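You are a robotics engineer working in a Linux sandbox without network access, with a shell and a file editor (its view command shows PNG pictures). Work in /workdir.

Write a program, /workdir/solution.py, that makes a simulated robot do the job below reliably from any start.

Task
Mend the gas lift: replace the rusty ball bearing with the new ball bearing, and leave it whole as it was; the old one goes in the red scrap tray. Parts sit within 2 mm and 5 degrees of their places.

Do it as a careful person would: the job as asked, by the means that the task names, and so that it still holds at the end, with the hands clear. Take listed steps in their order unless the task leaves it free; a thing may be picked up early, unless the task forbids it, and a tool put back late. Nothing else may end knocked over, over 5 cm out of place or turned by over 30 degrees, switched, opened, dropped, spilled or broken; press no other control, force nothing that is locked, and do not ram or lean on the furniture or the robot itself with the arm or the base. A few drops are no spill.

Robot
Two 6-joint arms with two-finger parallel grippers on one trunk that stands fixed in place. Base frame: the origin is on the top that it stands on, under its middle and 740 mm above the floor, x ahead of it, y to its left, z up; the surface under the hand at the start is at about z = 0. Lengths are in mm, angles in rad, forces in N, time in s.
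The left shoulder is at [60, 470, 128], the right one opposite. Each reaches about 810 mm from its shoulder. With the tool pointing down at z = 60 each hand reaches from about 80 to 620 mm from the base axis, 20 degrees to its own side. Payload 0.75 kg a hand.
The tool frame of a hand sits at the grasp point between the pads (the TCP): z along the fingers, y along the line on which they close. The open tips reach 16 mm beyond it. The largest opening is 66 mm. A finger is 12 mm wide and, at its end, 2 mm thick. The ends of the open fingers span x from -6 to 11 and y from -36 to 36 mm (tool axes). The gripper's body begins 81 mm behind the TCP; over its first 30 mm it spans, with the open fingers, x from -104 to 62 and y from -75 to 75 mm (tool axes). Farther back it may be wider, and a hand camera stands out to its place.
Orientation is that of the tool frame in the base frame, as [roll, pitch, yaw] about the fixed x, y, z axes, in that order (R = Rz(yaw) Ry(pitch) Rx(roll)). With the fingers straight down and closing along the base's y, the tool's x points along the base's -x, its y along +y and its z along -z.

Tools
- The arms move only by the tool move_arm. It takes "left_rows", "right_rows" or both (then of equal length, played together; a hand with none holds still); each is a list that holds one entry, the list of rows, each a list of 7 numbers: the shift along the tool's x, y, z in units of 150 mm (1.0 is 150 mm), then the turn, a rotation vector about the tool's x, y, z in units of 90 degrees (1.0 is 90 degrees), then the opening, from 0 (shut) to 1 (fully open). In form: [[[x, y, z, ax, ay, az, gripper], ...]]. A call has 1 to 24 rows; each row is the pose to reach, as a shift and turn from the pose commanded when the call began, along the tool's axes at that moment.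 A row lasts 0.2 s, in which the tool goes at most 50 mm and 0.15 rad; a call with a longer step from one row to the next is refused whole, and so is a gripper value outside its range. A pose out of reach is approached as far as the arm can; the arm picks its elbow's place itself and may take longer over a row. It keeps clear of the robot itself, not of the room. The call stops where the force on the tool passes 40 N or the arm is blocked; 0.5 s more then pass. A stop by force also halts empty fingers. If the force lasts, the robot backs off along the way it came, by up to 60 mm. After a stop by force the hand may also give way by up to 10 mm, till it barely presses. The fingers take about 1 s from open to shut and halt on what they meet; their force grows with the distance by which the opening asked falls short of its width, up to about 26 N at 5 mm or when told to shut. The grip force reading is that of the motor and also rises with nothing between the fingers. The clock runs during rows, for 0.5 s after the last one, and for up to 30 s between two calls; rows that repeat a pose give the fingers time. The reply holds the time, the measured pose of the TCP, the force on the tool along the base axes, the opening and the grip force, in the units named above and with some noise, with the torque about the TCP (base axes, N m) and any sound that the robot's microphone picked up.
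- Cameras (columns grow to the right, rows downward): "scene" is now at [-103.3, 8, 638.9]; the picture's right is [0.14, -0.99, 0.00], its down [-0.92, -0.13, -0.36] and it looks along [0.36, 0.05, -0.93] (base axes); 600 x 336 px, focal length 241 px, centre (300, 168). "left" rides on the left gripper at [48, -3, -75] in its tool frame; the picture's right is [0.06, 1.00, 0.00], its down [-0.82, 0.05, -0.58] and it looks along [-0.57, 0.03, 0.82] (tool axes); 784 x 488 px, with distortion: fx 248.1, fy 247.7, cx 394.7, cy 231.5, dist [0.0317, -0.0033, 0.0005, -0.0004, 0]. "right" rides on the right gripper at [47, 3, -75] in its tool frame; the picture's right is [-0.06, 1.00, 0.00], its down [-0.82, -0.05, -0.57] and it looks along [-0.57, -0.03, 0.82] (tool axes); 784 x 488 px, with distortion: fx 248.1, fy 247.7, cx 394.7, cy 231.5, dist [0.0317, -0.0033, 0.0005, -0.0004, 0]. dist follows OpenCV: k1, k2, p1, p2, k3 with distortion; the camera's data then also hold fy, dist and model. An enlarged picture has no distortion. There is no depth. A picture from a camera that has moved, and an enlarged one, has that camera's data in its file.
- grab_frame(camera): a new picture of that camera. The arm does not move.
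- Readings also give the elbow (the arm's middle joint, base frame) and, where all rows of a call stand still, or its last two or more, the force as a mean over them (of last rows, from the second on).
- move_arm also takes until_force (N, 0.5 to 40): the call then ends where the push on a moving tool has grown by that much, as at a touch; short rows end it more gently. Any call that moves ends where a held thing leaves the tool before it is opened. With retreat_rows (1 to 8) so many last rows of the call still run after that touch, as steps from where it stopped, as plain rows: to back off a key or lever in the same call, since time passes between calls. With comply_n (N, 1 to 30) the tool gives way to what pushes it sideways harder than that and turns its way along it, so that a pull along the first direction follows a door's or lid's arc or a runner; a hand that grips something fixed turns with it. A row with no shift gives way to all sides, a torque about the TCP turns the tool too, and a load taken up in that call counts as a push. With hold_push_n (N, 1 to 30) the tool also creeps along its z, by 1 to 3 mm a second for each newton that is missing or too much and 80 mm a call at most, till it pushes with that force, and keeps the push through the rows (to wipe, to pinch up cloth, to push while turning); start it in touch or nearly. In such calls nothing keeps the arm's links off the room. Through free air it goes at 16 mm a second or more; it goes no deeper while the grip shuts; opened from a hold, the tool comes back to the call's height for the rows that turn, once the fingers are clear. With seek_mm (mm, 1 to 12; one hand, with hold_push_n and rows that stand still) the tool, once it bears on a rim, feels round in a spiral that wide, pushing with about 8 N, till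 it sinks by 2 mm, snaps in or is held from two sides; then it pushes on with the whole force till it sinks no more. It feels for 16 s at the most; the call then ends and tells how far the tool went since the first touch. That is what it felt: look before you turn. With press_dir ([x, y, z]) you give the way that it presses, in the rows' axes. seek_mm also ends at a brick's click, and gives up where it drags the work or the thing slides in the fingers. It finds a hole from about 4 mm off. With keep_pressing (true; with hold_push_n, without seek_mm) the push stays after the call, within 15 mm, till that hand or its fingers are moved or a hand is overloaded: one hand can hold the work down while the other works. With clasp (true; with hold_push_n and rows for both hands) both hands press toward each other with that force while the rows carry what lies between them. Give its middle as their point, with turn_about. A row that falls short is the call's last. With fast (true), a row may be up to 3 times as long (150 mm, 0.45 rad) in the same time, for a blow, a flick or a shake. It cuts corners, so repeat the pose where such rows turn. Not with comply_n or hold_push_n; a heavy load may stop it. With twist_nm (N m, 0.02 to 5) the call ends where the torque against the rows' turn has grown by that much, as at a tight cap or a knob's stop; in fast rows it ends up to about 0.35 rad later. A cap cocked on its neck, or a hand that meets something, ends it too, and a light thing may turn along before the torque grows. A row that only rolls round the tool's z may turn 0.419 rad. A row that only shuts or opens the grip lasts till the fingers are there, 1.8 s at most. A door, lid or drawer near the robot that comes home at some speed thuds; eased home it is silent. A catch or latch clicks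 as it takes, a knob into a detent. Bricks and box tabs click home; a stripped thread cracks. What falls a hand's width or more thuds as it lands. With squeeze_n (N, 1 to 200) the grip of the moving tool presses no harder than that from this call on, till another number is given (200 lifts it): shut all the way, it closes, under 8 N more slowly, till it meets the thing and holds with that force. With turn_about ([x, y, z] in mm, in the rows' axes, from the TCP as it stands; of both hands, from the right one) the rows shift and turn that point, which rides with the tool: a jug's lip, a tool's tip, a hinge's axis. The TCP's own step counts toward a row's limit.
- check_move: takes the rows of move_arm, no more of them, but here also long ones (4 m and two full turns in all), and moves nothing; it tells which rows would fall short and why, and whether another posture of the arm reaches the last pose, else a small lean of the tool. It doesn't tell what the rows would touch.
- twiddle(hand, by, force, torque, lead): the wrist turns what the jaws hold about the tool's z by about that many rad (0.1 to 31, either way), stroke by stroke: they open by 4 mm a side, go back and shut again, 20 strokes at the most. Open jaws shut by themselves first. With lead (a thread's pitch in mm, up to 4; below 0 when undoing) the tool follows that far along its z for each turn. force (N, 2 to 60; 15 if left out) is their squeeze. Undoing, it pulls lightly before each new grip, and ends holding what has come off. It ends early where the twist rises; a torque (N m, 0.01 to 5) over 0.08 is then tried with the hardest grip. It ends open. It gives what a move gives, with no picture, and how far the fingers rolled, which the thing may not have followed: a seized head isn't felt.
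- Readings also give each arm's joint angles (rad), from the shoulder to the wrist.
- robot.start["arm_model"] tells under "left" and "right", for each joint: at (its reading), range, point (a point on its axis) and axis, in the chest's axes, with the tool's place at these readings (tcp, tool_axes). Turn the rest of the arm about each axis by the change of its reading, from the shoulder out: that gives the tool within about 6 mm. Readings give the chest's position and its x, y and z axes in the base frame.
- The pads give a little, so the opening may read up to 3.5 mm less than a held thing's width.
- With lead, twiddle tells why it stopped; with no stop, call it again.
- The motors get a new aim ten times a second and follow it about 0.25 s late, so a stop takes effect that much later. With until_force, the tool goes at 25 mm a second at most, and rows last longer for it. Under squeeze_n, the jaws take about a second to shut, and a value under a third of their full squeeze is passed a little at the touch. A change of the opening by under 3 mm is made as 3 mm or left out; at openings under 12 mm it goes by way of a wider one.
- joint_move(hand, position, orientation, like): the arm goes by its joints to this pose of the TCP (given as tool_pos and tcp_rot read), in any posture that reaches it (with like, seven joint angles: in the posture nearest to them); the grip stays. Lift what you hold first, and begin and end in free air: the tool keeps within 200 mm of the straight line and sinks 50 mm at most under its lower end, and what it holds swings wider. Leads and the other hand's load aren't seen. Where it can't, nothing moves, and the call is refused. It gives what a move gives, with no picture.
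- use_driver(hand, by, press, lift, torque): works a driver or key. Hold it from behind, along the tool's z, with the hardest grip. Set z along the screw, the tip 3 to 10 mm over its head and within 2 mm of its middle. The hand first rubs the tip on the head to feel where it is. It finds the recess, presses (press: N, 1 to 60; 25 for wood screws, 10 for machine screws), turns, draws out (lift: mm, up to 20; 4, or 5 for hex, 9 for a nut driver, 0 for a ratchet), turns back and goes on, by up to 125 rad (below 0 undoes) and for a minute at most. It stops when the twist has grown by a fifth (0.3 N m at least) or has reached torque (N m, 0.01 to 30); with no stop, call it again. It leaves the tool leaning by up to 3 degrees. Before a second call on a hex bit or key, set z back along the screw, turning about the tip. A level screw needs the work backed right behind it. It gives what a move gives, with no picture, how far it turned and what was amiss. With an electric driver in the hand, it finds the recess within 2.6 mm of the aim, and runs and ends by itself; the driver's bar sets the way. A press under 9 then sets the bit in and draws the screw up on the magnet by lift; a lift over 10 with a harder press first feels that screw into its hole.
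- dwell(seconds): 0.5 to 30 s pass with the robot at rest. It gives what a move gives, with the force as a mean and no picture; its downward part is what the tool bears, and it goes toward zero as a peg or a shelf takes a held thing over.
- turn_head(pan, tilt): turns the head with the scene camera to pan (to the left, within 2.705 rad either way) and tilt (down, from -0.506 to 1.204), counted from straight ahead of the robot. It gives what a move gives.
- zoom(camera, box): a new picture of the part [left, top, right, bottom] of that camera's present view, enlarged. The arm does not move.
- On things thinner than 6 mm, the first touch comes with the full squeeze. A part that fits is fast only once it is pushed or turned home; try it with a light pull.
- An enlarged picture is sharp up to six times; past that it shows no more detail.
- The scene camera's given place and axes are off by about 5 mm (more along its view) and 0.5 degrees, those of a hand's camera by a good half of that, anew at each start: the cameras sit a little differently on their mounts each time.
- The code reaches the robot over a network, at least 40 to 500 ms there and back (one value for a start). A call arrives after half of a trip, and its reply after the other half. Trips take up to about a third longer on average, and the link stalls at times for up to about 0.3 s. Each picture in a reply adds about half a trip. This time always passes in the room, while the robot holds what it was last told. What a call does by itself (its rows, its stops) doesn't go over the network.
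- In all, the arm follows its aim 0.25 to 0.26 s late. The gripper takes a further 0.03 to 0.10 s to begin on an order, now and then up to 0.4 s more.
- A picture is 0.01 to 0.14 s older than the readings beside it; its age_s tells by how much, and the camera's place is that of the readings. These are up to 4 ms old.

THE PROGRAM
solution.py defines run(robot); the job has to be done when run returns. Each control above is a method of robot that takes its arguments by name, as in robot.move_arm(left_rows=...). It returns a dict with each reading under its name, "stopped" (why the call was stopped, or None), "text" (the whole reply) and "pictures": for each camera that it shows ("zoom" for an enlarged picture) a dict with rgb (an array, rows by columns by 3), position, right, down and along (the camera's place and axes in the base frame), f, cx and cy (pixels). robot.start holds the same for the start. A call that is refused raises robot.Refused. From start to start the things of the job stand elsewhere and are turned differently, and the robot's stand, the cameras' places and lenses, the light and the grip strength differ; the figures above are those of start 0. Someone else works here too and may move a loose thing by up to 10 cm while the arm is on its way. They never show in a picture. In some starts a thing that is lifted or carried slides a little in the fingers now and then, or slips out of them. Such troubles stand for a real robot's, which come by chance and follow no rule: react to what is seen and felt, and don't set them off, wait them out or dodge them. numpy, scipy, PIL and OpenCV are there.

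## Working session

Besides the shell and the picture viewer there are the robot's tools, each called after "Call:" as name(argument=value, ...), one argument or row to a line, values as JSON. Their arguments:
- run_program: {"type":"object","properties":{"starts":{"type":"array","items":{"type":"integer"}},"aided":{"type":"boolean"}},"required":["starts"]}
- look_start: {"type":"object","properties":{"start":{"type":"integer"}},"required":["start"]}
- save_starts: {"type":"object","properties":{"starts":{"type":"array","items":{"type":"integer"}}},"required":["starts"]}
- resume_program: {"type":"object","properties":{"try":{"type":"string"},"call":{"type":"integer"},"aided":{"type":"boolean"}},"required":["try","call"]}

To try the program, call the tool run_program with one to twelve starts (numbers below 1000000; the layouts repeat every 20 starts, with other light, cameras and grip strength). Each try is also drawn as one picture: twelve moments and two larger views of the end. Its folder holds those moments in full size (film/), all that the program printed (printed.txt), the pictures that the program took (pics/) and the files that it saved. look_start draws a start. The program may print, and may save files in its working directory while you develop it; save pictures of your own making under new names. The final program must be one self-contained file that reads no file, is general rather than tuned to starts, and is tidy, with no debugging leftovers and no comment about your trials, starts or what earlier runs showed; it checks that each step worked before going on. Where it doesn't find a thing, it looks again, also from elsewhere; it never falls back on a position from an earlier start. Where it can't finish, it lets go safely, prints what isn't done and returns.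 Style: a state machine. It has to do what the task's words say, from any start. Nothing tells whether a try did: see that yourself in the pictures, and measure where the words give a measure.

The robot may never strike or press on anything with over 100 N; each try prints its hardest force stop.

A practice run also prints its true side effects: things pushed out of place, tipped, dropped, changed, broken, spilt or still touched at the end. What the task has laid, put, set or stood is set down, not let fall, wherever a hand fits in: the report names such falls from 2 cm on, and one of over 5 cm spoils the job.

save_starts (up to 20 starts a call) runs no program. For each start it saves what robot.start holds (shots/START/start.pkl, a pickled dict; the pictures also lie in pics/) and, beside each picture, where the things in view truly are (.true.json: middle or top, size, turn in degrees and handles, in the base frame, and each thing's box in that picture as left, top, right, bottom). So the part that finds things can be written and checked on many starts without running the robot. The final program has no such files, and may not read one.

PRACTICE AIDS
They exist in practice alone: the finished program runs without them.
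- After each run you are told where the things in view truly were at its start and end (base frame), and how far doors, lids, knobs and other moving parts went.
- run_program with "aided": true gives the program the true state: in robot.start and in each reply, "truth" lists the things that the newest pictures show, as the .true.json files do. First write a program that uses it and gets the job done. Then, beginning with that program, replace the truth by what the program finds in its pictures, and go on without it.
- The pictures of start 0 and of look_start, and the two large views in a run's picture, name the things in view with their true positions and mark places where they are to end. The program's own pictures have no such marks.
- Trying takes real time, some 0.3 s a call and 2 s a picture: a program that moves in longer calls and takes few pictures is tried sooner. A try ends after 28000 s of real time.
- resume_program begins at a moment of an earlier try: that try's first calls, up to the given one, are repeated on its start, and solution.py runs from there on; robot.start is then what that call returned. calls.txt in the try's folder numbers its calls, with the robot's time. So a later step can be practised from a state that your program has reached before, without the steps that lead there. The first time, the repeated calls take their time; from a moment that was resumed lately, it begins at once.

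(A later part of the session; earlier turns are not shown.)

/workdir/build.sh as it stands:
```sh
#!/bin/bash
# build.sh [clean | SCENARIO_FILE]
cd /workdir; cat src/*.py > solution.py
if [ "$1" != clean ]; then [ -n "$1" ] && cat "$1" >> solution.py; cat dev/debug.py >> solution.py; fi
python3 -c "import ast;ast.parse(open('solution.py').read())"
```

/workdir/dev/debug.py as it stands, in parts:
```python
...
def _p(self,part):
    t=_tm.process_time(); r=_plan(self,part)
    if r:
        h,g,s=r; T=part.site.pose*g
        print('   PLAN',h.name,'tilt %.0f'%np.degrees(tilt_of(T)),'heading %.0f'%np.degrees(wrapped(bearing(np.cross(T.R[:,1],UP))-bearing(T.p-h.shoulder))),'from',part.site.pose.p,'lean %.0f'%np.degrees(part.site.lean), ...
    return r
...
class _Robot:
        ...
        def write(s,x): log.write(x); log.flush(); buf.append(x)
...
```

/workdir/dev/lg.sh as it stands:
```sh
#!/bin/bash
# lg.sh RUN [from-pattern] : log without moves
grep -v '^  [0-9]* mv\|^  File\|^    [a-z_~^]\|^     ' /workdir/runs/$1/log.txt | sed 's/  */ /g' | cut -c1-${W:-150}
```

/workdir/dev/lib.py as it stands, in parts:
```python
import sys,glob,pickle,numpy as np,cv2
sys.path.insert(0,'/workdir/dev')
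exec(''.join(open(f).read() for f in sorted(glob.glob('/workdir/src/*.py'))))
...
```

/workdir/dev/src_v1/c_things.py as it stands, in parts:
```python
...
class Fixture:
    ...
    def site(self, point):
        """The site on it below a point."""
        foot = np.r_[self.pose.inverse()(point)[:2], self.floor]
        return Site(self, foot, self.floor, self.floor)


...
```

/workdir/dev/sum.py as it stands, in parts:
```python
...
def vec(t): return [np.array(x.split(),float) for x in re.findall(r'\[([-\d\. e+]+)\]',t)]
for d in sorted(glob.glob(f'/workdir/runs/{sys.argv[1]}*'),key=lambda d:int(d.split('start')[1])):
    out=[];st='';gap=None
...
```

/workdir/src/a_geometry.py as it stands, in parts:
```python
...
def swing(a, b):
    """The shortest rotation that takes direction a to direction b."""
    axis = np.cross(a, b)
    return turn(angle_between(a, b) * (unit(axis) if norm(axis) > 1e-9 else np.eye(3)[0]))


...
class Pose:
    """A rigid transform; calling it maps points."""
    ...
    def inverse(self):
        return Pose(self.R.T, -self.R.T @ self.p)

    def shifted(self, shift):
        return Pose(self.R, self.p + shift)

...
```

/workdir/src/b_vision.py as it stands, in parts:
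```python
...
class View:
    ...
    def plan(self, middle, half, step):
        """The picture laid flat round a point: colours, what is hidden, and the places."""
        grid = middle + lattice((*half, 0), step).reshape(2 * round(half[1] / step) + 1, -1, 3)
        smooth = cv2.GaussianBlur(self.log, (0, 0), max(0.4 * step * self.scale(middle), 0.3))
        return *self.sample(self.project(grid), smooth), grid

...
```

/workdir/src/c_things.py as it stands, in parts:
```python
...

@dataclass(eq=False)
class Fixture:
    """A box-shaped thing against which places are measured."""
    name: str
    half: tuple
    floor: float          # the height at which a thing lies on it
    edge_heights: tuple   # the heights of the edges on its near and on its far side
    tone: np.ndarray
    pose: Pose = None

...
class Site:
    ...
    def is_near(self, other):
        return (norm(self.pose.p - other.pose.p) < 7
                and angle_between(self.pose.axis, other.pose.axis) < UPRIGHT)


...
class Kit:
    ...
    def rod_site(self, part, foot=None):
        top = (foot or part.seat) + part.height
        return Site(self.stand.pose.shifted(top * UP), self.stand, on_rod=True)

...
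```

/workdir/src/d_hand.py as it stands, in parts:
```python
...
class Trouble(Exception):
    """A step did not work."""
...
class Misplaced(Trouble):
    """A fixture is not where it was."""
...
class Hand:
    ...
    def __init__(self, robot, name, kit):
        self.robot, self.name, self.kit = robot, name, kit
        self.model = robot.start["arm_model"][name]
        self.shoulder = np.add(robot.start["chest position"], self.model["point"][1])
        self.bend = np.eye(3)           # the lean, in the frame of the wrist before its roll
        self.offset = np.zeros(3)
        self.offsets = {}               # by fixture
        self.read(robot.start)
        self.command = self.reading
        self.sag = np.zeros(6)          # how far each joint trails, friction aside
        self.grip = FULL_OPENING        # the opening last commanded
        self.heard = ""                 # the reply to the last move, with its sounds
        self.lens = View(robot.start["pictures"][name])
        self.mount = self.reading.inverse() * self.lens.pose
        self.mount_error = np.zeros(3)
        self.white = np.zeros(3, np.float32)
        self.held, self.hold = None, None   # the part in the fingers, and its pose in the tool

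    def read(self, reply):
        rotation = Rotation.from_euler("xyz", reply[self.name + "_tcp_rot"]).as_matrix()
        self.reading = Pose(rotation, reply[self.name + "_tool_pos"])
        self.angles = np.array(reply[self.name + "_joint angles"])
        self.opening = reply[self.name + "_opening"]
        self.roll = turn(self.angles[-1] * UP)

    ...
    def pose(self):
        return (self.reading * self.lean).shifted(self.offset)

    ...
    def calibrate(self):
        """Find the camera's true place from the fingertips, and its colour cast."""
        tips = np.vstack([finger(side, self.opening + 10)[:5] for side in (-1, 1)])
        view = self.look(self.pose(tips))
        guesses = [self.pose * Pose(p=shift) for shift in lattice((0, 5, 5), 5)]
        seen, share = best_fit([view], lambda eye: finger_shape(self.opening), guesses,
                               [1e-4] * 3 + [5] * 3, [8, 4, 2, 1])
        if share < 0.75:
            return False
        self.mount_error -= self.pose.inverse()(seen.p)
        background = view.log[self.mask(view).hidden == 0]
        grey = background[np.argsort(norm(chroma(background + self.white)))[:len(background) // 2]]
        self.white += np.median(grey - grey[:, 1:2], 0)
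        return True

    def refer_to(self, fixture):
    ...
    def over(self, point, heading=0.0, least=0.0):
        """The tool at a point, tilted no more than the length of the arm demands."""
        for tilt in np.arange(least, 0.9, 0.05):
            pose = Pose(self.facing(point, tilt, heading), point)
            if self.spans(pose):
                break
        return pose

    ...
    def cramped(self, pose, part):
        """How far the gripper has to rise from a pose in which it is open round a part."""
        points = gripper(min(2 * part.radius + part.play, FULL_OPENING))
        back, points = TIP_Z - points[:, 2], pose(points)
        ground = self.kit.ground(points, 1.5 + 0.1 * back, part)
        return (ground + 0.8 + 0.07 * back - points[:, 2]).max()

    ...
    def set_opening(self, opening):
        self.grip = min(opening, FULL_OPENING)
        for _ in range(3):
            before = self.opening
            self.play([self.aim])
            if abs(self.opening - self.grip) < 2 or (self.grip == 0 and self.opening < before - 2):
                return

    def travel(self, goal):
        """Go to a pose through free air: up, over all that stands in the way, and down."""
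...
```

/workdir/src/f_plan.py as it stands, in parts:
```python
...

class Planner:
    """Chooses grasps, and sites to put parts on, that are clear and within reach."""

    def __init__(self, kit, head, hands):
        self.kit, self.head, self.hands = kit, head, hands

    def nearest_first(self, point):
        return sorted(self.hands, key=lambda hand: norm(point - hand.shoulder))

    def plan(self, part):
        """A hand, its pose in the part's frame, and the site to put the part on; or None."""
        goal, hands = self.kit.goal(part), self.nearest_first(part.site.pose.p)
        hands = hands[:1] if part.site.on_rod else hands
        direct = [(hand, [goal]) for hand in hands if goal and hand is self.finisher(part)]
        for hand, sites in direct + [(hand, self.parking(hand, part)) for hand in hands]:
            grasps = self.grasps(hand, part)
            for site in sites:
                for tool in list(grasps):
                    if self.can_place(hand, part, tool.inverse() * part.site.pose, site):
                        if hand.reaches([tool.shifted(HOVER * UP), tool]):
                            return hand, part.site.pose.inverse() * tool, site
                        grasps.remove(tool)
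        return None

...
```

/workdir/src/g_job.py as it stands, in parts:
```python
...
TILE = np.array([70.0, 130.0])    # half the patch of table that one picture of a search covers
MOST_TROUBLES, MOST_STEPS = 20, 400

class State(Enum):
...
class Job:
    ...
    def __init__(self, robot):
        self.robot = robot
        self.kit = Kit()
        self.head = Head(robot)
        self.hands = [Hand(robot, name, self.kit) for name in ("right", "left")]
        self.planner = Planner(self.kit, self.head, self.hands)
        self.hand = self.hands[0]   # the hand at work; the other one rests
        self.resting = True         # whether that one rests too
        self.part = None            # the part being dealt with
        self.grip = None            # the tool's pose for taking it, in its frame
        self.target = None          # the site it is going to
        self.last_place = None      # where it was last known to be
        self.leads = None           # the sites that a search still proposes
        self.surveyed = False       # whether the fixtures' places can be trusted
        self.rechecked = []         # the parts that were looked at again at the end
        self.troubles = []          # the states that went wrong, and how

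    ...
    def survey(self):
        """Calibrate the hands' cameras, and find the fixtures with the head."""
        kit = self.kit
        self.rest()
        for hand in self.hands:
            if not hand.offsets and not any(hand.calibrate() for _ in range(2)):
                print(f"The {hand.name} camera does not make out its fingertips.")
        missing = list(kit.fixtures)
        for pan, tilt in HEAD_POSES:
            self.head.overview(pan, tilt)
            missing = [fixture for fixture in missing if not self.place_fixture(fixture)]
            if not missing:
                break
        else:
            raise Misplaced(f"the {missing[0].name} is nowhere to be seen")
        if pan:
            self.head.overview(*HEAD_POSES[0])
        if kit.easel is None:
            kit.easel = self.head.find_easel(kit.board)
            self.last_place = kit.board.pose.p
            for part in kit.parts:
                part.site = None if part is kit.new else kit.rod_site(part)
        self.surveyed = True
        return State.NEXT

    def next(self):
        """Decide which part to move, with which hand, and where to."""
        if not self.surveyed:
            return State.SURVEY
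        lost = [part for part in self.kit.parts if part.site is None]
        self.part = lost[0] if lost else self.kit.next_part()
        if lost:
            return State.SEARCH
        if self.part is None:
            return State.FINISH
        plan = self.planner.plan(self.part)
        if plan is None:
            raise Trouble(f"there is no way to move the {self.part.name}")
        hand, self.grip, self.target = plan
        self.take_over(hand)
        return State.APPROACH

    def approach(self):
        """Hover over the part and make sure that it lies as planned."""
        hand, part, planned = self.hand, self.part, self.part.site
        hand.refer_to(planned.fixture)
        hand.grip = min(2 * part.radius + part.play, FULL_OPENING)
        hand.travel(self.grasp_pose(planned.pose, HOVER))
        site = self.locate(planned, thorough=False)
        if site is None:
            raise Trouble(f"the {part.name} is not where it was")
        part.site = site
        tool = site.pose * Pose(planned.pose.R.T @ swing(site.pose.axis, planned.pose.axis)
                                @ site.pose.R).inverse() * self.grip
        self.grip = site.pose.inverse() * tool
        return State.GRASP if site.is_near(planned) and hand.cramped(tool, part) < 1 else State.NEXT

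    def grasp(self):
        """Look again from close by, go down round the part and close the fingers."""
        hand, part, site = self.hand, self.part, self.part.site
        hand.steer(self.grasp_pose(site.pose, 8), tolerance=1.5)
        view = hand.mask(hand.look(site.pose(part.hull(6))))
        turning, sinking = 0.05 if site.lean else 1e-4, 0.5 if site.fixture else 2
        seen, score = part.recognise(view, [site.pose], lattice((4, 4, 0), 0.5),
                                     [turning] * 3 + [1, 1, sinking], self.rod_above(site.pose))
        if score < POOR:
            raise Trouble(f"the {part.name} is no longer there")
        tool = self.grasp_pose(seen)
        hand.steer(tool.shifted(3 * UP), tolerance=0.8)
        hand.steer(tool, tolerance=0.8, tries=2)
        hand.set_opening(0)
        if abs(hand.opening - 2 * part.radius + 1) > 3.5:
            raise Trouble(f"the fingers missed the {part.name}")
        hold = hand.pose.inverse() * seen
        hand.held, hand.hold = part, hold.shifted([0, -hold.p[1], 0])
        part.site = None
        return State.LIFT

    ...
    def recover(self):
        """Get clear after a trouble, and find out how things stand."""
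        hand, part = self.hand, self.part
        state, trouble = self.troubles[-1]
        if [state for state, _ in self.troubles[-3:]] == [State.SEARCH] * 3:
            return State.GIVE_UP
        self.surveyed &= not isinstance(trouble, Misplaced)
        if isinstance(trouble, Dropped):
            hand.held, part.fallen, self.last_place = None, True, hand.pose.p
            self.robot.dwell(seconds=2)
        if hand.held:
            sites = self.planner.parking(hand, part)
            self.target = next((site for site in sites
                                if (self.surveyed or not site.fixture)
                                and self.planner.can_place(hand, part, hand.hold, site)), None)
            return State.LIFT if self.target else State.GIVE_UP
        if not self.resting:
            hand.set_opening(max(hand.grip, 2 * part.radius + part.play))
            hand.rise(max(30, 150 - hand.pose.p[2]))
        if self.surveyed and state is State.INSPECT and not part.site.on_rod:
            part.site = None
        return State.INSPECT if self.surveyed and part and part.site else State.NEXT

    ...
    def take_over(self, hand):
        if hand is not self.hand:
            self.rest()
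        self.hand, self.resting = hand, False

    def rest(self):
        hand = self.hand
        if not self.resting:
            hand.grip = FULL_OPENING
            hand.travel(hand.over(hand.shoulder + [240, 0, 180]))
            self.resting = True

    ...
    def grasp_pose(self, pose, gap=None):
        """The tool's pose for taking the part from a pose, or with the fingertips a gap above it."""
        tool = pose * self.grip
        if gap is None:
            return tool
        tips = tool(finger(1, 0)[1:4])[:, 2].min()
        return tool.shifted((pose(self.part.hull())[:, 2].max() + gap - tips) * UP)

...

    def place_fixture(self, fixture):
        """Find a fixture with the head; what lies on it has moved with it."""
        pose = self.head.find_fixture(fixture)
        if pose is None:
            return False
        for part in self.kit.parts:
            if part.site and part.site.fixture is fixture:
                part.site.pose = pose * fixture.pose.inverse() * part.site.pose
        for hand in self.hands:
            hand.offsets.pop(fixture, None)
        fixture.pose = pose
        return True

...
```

```bash
cd /workdir && cat > dev/ed.py <<'E'
def sub(f,a,b):
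    f='/workdir/'+f; s=open(f).read(); assert s.count(a)==1,(f,a,s.count(a)); open(f,'w').write(s.replace(a,b))
def cut(f,a,b,new):
    f='/workdir/'+f; s=open(f).read(); assert s.count(a)==1,(f,a,s.count(a)); i=s.index(a); j=s.index(b,i+1); open(f,'w').write(s[:i]+new+s[j:])
A,B,C,D,H,P,J=['src/'+n+'.py' for n in('a_geometry','b_vision','c_things','d_hand','e_head','f_plan','g_job')]
E
python3 - <<'E'
import sys; sys.path.insert(0,'/workdir/dev')
from ed import *
sub(P,'''"""A hand, its pose in the part's frame, and the site to put the part on; or None."""''','''"""The Move for a part: to where it belongs, else to where it can wait; or None."""''')
sub(P,'return hand, part.site.pose.inverse() * tool, site','return Move(hand, part.site, tool, site)')
sub(P,'class Planner:','''@dataclass
class Move:
    hand: Hand
    source: Site
    tool: Pose     # takes the part from the source
    target: Site


class Planner:''')
sub(J,'''        self.grip = None            # the tool's pose for taking it, in its frame
        self.target = None          # the site it is going to
''','''        self.move = None            # and what is planned for it
''')
cut(J,'        plan = self.planner.plan(self.part)','        return State.APPROACH','''        self.move = self.planner.plan(self.part)
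        if self.move is None:
            raise Trouble(f"there is no way to move the {self.part.name}")
        self.take_over(self.move.hand)
''')
cut(J,'        part.site = site\n        tool = site.pose * Pose(','    def grasp(self)','''        part.site = site
        as_planned = site.is_near(planned) and hand.cramped(self.grasp_pose(site.pose), part) < 1
        return State.GRASP if as_planned else State.NEXT

''')
sub(J,'''        tool = pose * self.grip
''','''        planned = self.move.source.pose
        tool = Pose(swing(planned.axis, pose.axis), pose.p) * self.move.tool.shifted(-planned.p)
''')
s=open('/workdir/'+J).read().replace('self.target','self.move.target'); open('/workdir/'+J,'w').write(s)
cut(J,'        for hand in self.hands:\n            if not hand.offsets','        missing = list','')
sub(J,'''                part.site = None if part is kit.new else kit.rod_site(part)
''','''                part.site = None if part is kit.new else kit.rod_site(part)
        for hand in self.hands:
            self.calibrate(hand)
''')
sub(J,'"""Calibrate the hands\' cameras, and find the fixtures with the head."""','"""Find the fixtures with the head, and calibrate the hands\' cameras."""')
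sub(J,'''    def place_fixture(''','''    def calibrate(self, hand):
        """Let a hand's camera find its fingertips, against another background if need be."""
        for heading in (0.5, -0.5, 1.0):
            if hand.calibrated or hand.calibrate():
                return
            self.take_over(hand)
            hand.travel(hand.over(hand.shoulder + REST, heading))
        raise Misplaced(f"the {hand.name} camera does not make out its fingertips")

    def place_fixture(''')
sub(J,'hand.shoulder + [240, 0, 180]','hand.shoulder + REST')
sub(J,'MOST_TROUBLES, MOST_STEPS','REST = np.array([240.0, 0, 180])  # where a hand waits, from its shoulder\nMOST_TROUBLES, MOST_STEPS')
sub(J,'hand.set_opening(max(hand.grip, 2 * part.radius + part.play))','hand.set_opening(hand.grip or 2 * part.radius + part.play)')
sub(D,'        self.white = np.zeros(3, np.float32)\n','        self.white = np.zeros(3, np.float32)\n        self.calibrated = False\n')
sub(D,'''        self.white += np.median(grey - grey[:, 1:2], 0)
''','''        self.white += np.median(grey - grey[:, 1:2], 0)
        self.calibrated = True
''')
sub('dev/debug.py','h,g,s=r; T=part.site.pose*g','h,T,s=r.hand,r.tool,r.target')
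E
./build.sh
```

```text
(no output)
```

Call:
run_program(
  starts=[0,4],
)

```text
start 0: the program ran to its end; ended at 120 s after 102 calls; force stops 0; side effects: none; picture: runs/016_start0/film.png
truly, at the start (base frame, mm): gas lift stand middle [18.0, -153.0, 79.0], turned -79.0 degrees; new ball bearing middle [98.0, 134.0, 27.0], turned -90.0 degrees; lift column middle [18.0, -153.0, 88.0], turned -79.0 degrees; brass end washer middle [18.0, -153.0, 143.0], turned -79.0 degrees; retaining cap middle [18.0, -153.0, 156.0], turned -79.0 degrees; scrap tray top [127.0, 281.0, 4.0], turned -87.0 degrees; red scrap tray middle [127.0, 281.0, 18.0], turned -87.0 degrees
truly, at the end (base frame, mm): gas lift stand middle [18.0, -154.0, 79.0], turned -79.0 degrees; new ball bearing middle [98.0, 134.0, 27.0], turned -90.0 degrees; bright race washer middle [18.0, -154.0, 134.0], turned -79.0 degrees; lift column middle [18.0, -154.0, 88.0], turned -79.0 degrees; brass end washer middle [159.0, 58.0, 15.0], turned -98.0 degrees; retaining cap middle [139.0, 15.0, 21.0], turned -97.0 degrees; rusty ball bearing middle [18.0, -154.0, 127.0], turned -79.0 degrees; scrap tray top [127.0, 281.0, 4.0], turned -87.0 degrees; red scrap tray middle [127.0, 281.0, 18.0], turned -87.0 degrees; gas lift leaflet middle [363.0, 35.0, 133.0], turned -88.0 degrees; bearing board middle [149.0, 84.0, 14.0], turned -90.0 degrees
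Trouble in SEARCH: the right arm was stopped on its way
Trouble in SEARCH: the column is nowhere to be seen
Trouble in SEARCH: the right arm was stopped on its way
Not done: not in place on the gas lift: new bearing, column, brass washer, retaining cap.
Not done: the rusty bearing is not in the scrap tray.
Trouble in GIVE_UP: the right arm was stopped on its way real 115 s

start 4: the program ran to its end; ended at 880 s after 222 calls; force stops 0; side effects: none; picture: runs/016_start4/film.png
truly, at the start (base frame, mm): gas lift stand middle [267.0, -285.0, 79.0], turned -111.0 degrees; new ball bearing middle [191.0, 12.0, 27.0], turned -83.0 degrees; lift column middle [267.0, -285.0, 88.0], turned -111.0 degrees; brass end washer middle [267.0, -285.0, 143.0], turned -111.0 degrees; retaining cap middle [267.0, -285.0, 156.0], turned -111.0 degrees; scrap tray top [227.0, 173.0, 4.0], turned -88.0 degrees; gas lift leaflet middle [470.0, -72.0, 133.0], turned -90.0 degrees
truly, at the end (base frame, mm): gas lift stand middle [267.0, -285.0, 79.0], turned -111.0 degrees; rod bumper middle [267.0, -285.0, 107.0], turned -111.0 degrees; dark race washer middle [267.0, -285.0, 120.0], turned -111.0 degrees; new ball bearing middle [191.0, 12.0, 27.0], turned -83.0 degrees; bright race washer middle [267.0, -285.0, 134.0], turned -110.0 degrees; lift column middle [122.0, -242.0, 53.0], turned -76.0 degrees; brass end washer middle [183.0, -43.0, 15.0], turned -76.0 degrees; retaining cap middle [244.0, -98.0, 21.0], turned -87.0 degrees; rusty ball bearing middle [267.0, -285.0, 127.0], turned -110.0 degrees; scrap tray top [227.0, 173.0, 4.0], turned -88.0 degrees
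Trouble in NEXT: there is no way to move the bright washer
Trouble in NEXT: there is no way to move the bright washer
Trouble in NEXT: there is no way to move the bright washer
Trouble in NEXT: there is no way to move the bright washer
Not done: not in place on the gas lift: new bearing, column, brass washer, retaining cap.
Not done: the rusty bearing is not in the scrap tray. real 4751 s
```

```bash
cd /workdir && python3 dev/sum.py 016 12; grep PLAN runs/016*/log.txt | cut -c15-190; grep 'mv check' runs/016_start4/log.txt | head -5; grep -c 'mv check' runs/016_start4/log.txt
```

```text
## 016_start0 give_up/column@99 13
  approach/column@73 #31 P:column [34] 0.00 moved [-0. 0.05 -0.17] [-0.32 -0.08 -0. ] col [-0.15 -0.09]
  approach/column@73 #32 P:column [34] 0.00 moved [ 0. 0.03 -61.38] [-0. -0. 0.] col [-0.18 -0.08]
  approach/column@73 Trouble in APPROACH: the column is not where it was
  inspect/column@78 #35 P:column [36] 0.00 moved [ 0. 0.04 -0.09] [-0.35 -0.05 -0. ] col [-0.19 -0.06]
  inspect/column@78 #36 P:column [36] 0.00 moved [ -0. 0.04 -61.31] [-0. -0. 0.] col [-0.2 -0.1]
  inspect/column@81 #42 P:column [40] 0.00 moved [ -0. 0.08 -61.53] [-0. -0. 0.] col [-0.22 -0.1 ]
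  search/column@87 Trouble in SEARCH: the right arm was stopped on its way
  search/column@90 Trouble in SEARCH: the column is nowhere to be seen
  inspect/column@92 #48 P:column [44] 0.00 moved [ 0. 0.05 -61.18] [ 0. -0. 0.] col [-0.2 -0.11]
  search/column@98 Trouble in SEARCH: the right arm was stopped on its way
  give_up/column@99 Not done: not in place on the gas lift: new bearing, column, brass washer, retaining cap.
  give_up/column@99 Not done: the rusty bearing is not in the scrap tray.
## 016_start4 give_up/bright@219 24
  lift/column@82 #37 P:column [39] 0.62 moved [ 2.63 0.15 -2.46] [ 0.2 -0.63 -0. ]
  next/column@119 Trouble in NEXT: there is no way to move the bright washer
  next/bright@124 Trouble in NEXT: there is no way to move the bright washer
  next/bright@129 Trouble in NEXT: there is no way to move the bright washer
  next/bright@134 Trouble in NEXT: there is no way to move the bright washer
  next/bright@139 Trouble in NEXT: there is no way to move the bright washer
  next/bright@144 Trouble in NEXT: there is no way to move the bright washer
  next/bright@149 Trouble in NEXT: there is no way to move the bright washer
  next/bright@154 Trouble in NEXT: there is no way to move the bright washer
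  next/bright@159 Trouble in NEXT: there is no way to move the bright washer
  next/bright@164 Trouble in NEXT: there is no way to move the bright washer
  next/bright@169 Trouble in NEXT: there is no way to move the bright washer
0/log.txt:   PLAN right tilt -0 heading 0 from [  26.3  -160.63  165.  ] lean 0 to [142.57  13.55  30.  ] lean 0 board cpu 1.5
0/log.txt:   PLAN right tilt -0 heading 0 from [  26.3  -160.63  146.  ] lean 0 to [162.35  53.66  17.  ] lean 0 board cpu 1.6
0/log.txt:   PLAN right tilt -0 heading 0 from [  26.3  -160.63  140.8 ] lean 0 to [ 179.9 -169.9  105.5] lean 0 None cpu 1.4
4/log.txt:   PLAN right tilt -0 heading -0 from [ 263.63 -294.86  165.  ] lean 0 to [ 231.46 -102.89   30.  ] lean 0 board cpu 1.2
4/log.txt:   PLAN right tilt -0 heading -0 from [ 263.63 -294.86  146.  ] lean 0 to [169.87 -49.68  17.  ] lean 0 board cpu 1.4
4/log.txt:   PLAN right tilt -0 heading -0 from [ 263.63 -294.86  140.8 ] lean 0 to [ 119.8 -250.3  105.5] lean 0 None cpu 1.4
0
```

```bash
cd /workdir && grep -A8 '== search column call 87' runs/016_start0/log.txt | cut -c1-200; grep -B3 -A3 '== search column call 87' runs/016_start0/calls.txt | head; sed -n '86,89p' runs/016_start0/calls.txt | cut -c1-300;  W=170 dev/lg.sh 016_start0 | sed -n 1,32p
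```

```text
== search column call 87
  88 mv r 20 [ 332.98 -237.98 -121.55]  -> [112.0, -258.0, 241.2] F [1.1, -0.9, -0.2] o 66.1  (right hand): the arm was blocked (upper arm on some
Trouble in SEARCH: the right arm was stopped on its way
== recover column call 88
  89 mv r 1 [0. 0. 0.]  -> [111.4, -258.0, 241.3] F [1.2, -2.0, -1.4] o 66.1 
  90 mv r 4 [  0.05   0.27 -29.18]  -> [110.3, -260.2, 268.1] F [-1.6, -2.1, -2.9] o 66.1 
   miss [1.1 2.2 3.2] 1
== next column call 90
== search column call 90
86 99.9 s zoom
87 100.2 s zoom
88 103.4 s move_arm
89 104.2 s move_arm
== survey - call 0
 fit#0 stand [4] share 0.94 moved [ 0.78 -2.1 -7.3 ] [ 0. -0. -0.3] at [ 26.3 -160.63 -7.3 ]
 fit#1 board [5] share 0.73 moved [-1.54 -0.15 -1.24] [-0. -0. 0.32] at [152.21 78.6 -1.24]
 fit#2 scrap tray [6] share 0.95 moved [ 2.65 1.31 -13.25] [-0. 0. -0.38] at [138.48 281.37 -13.25]
 fit#3 <lambda>* [7] share 0.95 moved [1.08 0. 0. ] [-0. -0. 1.82] at [273.28 78.6 0. ]
 fit#4 <lambda>* [8] share 0.98 moved [ 1.27 3.86 -0.29] [ 0. 0. -0.] at [ 329.49 -425.36 315.32]
 fit#5 <lambda>* [9] share 1.00 moved [ 0.45 -1.84 -2.91] [ 0. -0. -0.] at [300.68 468.33 320.92]
== next - call 8
== search new call 8
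 fit#6 P:new [10] share 0.88 moved [-1.23 -0.63 -0.35] [0. 0. 0.] at [108.15 130.62 19.65] lean 0 n 31 col [-0.33 0.47]
== inspect new call 9
 fit#7 board* [11] share 1.00 moved [-8.94 10.83 -0.07] [ 1.68 0.96 -0.75] at [143.27 89.43 -0.07]
 fit#8 P:new [12] share 0.91 moved [-6.17 -2.03 11.22] [-0. -0. 0.] at [101.97 128.59 31.22] lean 0 n 31 col [-0.33 0.48]
 fit#9 board [13] share 1.00 moved [-0.1 -0.02 0.08] [0.03 0.08 0.03] at [152.1 78.59 0.08]
 fit#10 P:new [14] share 0.91 moved [ 0.07 0.14 10.66] [-0. -0. 0.] at [102.05 128.74 30.66] lean 0 n 31 col [-0.34 0.47]
== next new call 16
 PLAN right tilt -0 heading 0 from [ 26.3 -160.63 165. ] lean 0 to [142.57 13.55 30. ] lean 0 board cpu 1.5
== approach retaining call 18
 fit#11 stand* [15] share 0.90 moved [-8.18 1.76 -2.74] [0.01 0.24 0.37] at [ 18.12 -158.86 -2.74]
 fit#12 stand_shape [15, 16] share 0.98 moved [ 0.03 0.03 -0.04] [ 0.02 0.01 -0.02] at [ 26.34 -160.6 -0.04]
 fit#13 P:retaining [16] share 0.92 moved [-0.06 0.08 0.13] [ 0.04 -0.05 0. ] at [ 26.24 -160.55 165.13] lean 0 n 1 col [ 0.72 -0.36]
== grasp retaining call 21
 miss [-0.73 0.27 -0.79] 8
 fit#14 P:retaining [17] share 0.81 moved [0.05 0.13 0.42] [ 0.01 -0.05 0. ] at [ 26.36 -160.5 165.42] lean 0 n 1 col [ 0.73 -0.42]
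 miss [ 0.62 0.2 -0.78] 8
 miss [0.12 0.7 1.02] 2
== lift retaining call 27
 fit#15 P:retaining [18] share 0.84 moved [-0.3 -0.15 -0.26] [-0.18 0.08 0. ] at [ 3.2 -0.15 1. ] lean 180 n 1 col [ 0.75 -0.56]
 miss [ 0.59 -0.87 -1.37] 2
 miss [-0.11 1.23 0.33] 2
== carry retaining call 31
== set_down retaining call 32
```

```bash
cd /workdir && grep -i 'block' -r runs/016_start0/*.txt | cut -c1-220 | head -5; grep ' mv ' runs/016_start0/log.txt | tail -9 | cut -c1-150; ls runs/016_start0/film
```

```text
runs/016_start0/log.txt:  88 mv r 20 [ 332.98 -237.98 -121.55]  -> [112.0, -258.0, 241.2] F [1.1, -0.9, -0.2] o 66.1  (right hand): the arm was blocked (upper arm on some
runs/016_start0/log.txt:  99 mv r 19 [ 331.89 -238.1  -114.96]  -> [99.2, -249.4, 237.0] F [0.4, 1.6, -0.1] o 66.1 (right hand): the arm was blocked (upper arm on somet
runs/016_start0/log.txt:  102 mv r 14 [ 110.5  -255.92  -48.41]  -> [110.0, -258.9, 265.3] F [1.3, 0.6, 0.6] o 66.1 (right hand): the arm was blocked (upper arm on somet
  90 mv r 4 [  0.05   0.27 -29.18]  -> [110.3, -260.2, 268.1] F [-1.6, -2.1, -2.9] o 66.1 
  91 mv r 1 [0. 0. 0.]  -> [110.4, -259.7, 268.5] F [-1.1, -2.9, -2.4] o 66.1 
  92 mv r 4 [ -0.11   0.29 -30.21]  -> [110.5, -258.8, 298.7] F [-0.2, -2.5, -3.9] o 66.1 
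  93 mv r 8 [-47.68 138.97 -22.01]  -> [10.2, -151.9, 321.7] F [1.8, -4.9, -5.8] o 66.1 
  96 mv r 5 [  3.22  -3.84 116.07]  -> [10.5, -147.5, 207.3] F [-1.0, 4.6, 2.5] o 66.1 
  99 mv r 19 [ 331.89 -238.1  -114.96]  -> [99.2, -249.4, 237.0] F [0.4, 1.6, -0.1] o 66.1 (right hand): the arm was blocked (upper arm on somet
  100 mv r 1 [0. 0. 0.]  -> [99.7, -249.6, 237.1] F [0.7, -1.4, -1.5] o 66.1 
  101 mv r 4 [ -1.45  -0.39 -29.1 ]  -> [99.4, -250.9, 265.0] F [0.1, -3.1, -3.7] o 66.1 
  102 mv r 14 [ 110.5  -255.92  -48.41]  -> [110.0, -258.9, 265.3] F [1.3, 0.6, 0.6] o 66.1 (right hand): the arm was blocked (upper arm on somet
00_0s.png
01_10s.png
02_24s.png
03_34s.png
04_46s.png
05_59s.png
06_64s.png
07_77s.png
08_89s.png
09_100s.png
10_113s.png
11_120s.png
```

View /workdir/runs/016_start0/film.png

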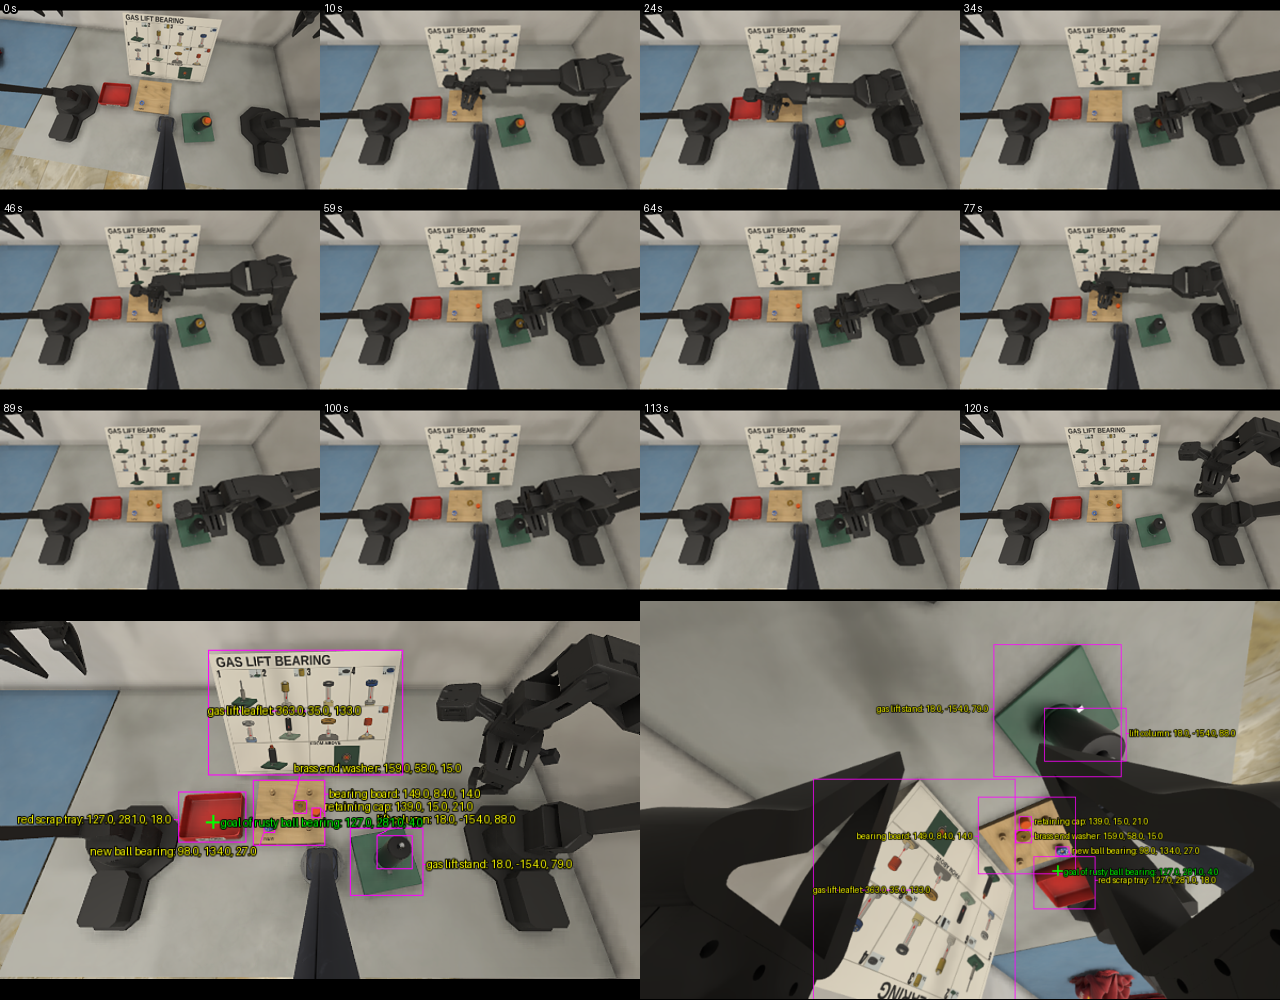

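```bash
cd /workdir && cat > solution.py <<'E'
import numpy as np
from scipy.spatial.transform import Rotation as Ro
def run(robot):
    s=robot.start
    print(s['stopped']); print(s['right_elbow'],s['right_joint angles'],s['right_tool_pos'])
    robot.turn_head(pan=-1.4,tilt=0.5); robot.grab_frame(camera='scene')
    robot.turn_head(pan=-2.2,tilt=0.7); robot.grab_frame(camera='scene')
E
```

```text
(no output)
```

Call:
resume_program(
  try="016_start0",
  call=88,
)

```text
start 0: the program ran to its end; ended at 108 s after 4 calls; force stops 0; side effects: none; picture: runs/017_start0/film.png
truly, at the start (base frame, mm): gas lift stand middle [18.0, -153.0, 79.0], turned -79.0 degrees; new ball bearing middle [98.0, 134.0, 27.0], turned -90.0 degrees; lift column middle [18.0, -153.0, 88.0], turned -79.0 degrees; brass end washer middle [18.0, -153.0, 143.0], turned -79.0 degrees; retaining cap middle [18.0, -153.0, 156.0], turned -79.0 degrees; scrap tray top [127.0, 281.0, 4.0], turned -87.0 degrees; red scrap tray middle [127.0, 281.0, 18.0], turned -87.0 degrees
truly, at the end (base frame, mm): gas lift stand middle [18.0, -154.0, 79.0], turned -79.0 degrees; new ball bearing middle [98.0, 134.0, 27.0], turned -90.0 degrees; lift column middle [18.0, -154.0, 88.0], turned -79.0 degrees; brass end washer middle [159.0, 58.0, 15.0], turned -98.0 degrees; retaining cap middle [139.0, 15.0, 21.0], turned -97.0 degrees; scrap tray top [127.0, 281.0, 4.0], turned -87.0 degrees; red scrap tray middle [127.0, 281.0, 18.0], turned -87.0 degrees; gas lift leaflet middle [363.0, 35.0, 133.0], turned -88.0 degrees; bearing board middle [149.0, 84.0, 14.0], turned -90.0 degrees
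stopped in row 10 (right hand): the arm was blocked (upper arm on something outside); the commanded pose is now the measured one
[41.0, -548.0, 422.9] [1.33, -0.463, 0.0, 1.974, -0.002, 1.635, 0.25] [112.0, -258.1, 241.3]
```

```bash
cd /workdir && python3 -c "
from PIL import Image; import glob
f=sorted(glob.glob('runs/017_start0/pics/*scene*.png'))[-2:]; print(f)
W=Image.new('RGB',(1200,336)); [W.paste(Image.open(x),(600*k,0)) for k,x in enumerate(f)]; W.save('m.png')"
```

```text
['runs/017_start0/pics/108_scene.png', 'runs/017_start0/pics/110_scene.png']
```

View /workdir/m.png

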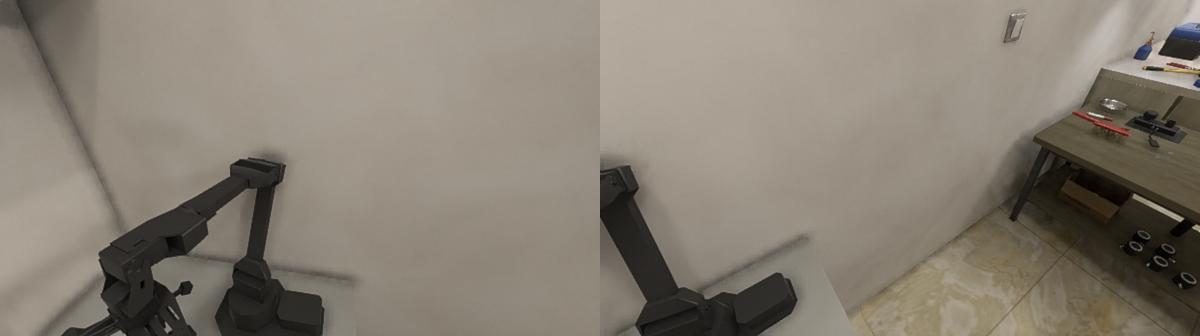

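```bash
cd /workdir && cat build.sh && wc -l src/*.py dev/*.py && cat src/a_geometry.py
```

```text
#!/bin/bash
# build.sh [clean | SCENARIO_FILE]
cd /workdir; cat src/*.py > solution.py
if [ "$1" != clean ]; then [ -n "$1" ] && cat "$1" >> solution.py; cat dev/debug.py >> solution.py; fi
python3 -c "import ast;ast.parse(open('solution.py').read())"
   109 src/a_geometry.py
   216 src/b_vision.py
   279 src/c_things.py
   329 src/d_hand.py
    76 src/e_head.py
   131 src/f_plan.py
   498 src/g_job.py
    30 dev/base0.py
    66 dev/bundle.py
   111 dev/core0.py
    99 dev/debug.py
     5 dev/ed.py
    34 dev/err0.py
    23 dev/fing.py
    52 dev/fing2.py
    22 dev/fric.py
     8 dev/lib.py
    14 dev/mont.py
    23 dev/pnp0.py
    26 dev/prof.py
    47 dev/prof2.py
    26 dev/show.py
    27 dev/sum.py
     5 dev/t.py
    19 dev/t1.py
    11 dev/t2.py
    13 dev/t3.py
  2299 total
"""Mend the gas lift: take it apart, exchange the ball bearing and put it together again.

The head camera finds the stand, the board and the tray. The hand cameras then fit the
known outlines of these fixtures and of the round parts, which corrects the arms' own,
slightly wrong, readings. A state machine moves one part at a time, checks every grasp
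and every placing, and searches for a part that has been moved or dropped.
Lengths are in mm, angles in rad.
"""
from dataclasses import dataclass
from enum import Enum, auto
from itertools import product

import cv2
import numpy as np
from scipy.ndimage import gaussian_filter1d
from scipy.spatial.transform import Rotation


# ---------------------------------------------------------------- geometry

UP = np.array([0.0, 0.0, 1.0])


def norm(vector):
    return np.linalg.norm(vector, axis=-1)


def unit(vector):
    return vector / np.linalg.norm(vector, axis=-1, keepdims=True)


def turn(vector):
    """The rotation matrix of a rotation vector."""
    return Rotation.from_rotvec(vector).as_matrix()


def turn_of(matrix):
    """The rotation vector of a rotation matrix."""
    return Rotation.from_matrix(matrix).as_rotvec()


def angle_between(a, b):
    return np.arctan2(norm(np.cross(a, b)), a @ b)


def swing(a, b):
    """The shortest rotation that takes direction a to direction b."""
    axis = np.cross(a, b)
    return turn(angle_between(a, b) * (unit(axis) if norm(axis) > 1e-9 else np.eye(3)[0]))


def bearing(vector):
    """The direction of a vector as seen from above."""
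    return np.arctan2(vector[1], vector[0])


class Pose:
    """A rigid transform; calling it maps points."""

    def __init__(self, R=np.eye(3), p=(0, 0, 0)):
        self.R = np.array(R, float)
        self.p = np.array(p, float)

    def __mul__(self, other):
        return Pose(self.R @ other.R, self(other.p))

    def __call__(self, points):
        return np.asarray(points, float) @ self.R.T + self.p

    @property
    def axis(self):
        return self.R[:, 2]

    def inverse(self):
        return Pose(self.R.T, -self.R.T @ self.p)

    def shifted(self, shift):
        return Pose(self.R, self.p + shift)

    def way_to(self, other):
        """The shift and the turn, about its own origin, that take this pose to another."""
        return np.r_[other.p - self.p, turn_of(other.R @ self.R.T)]

    def moved(self, way):
        return Pose(turn(way[3:]) @ self.R, self.p + way[:3])


def between(poses, shift, angle, least=1):
    """The way from the first of these poses through the others, in steps no longer than so."""
    path = []
    for start, end in zip(poses, poses[1:]):
        way = start.way_to(end)
        count = max(int(np.ceil(max(norm(way[:3]) / shift, norm(way[3:]) / angle) - 1e-6)), least)
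        path += [start.moved(way * k / count) for k in range(1, count + 1)]
    return path


def hoop(radius, z, count=16):
    angles = np.arange(count) * 2 * np.pi / count
    return np.c_[radius * np.cos(angles), radius * np.sin(angles), np.full(count, z)]


def lattice(spans, step):
    """The points of a grid that reaches so far from the origin along each axis."""
    ticks = [np.arange(-round(span / pitch), round(span / pitch) + 1) * pitch
             for span, pitch in zip(spans, np.broadcast_to(step, 3))]
    return np.stack(np.meshgrid(*ticks), -1).reshape(-1, 3)
```

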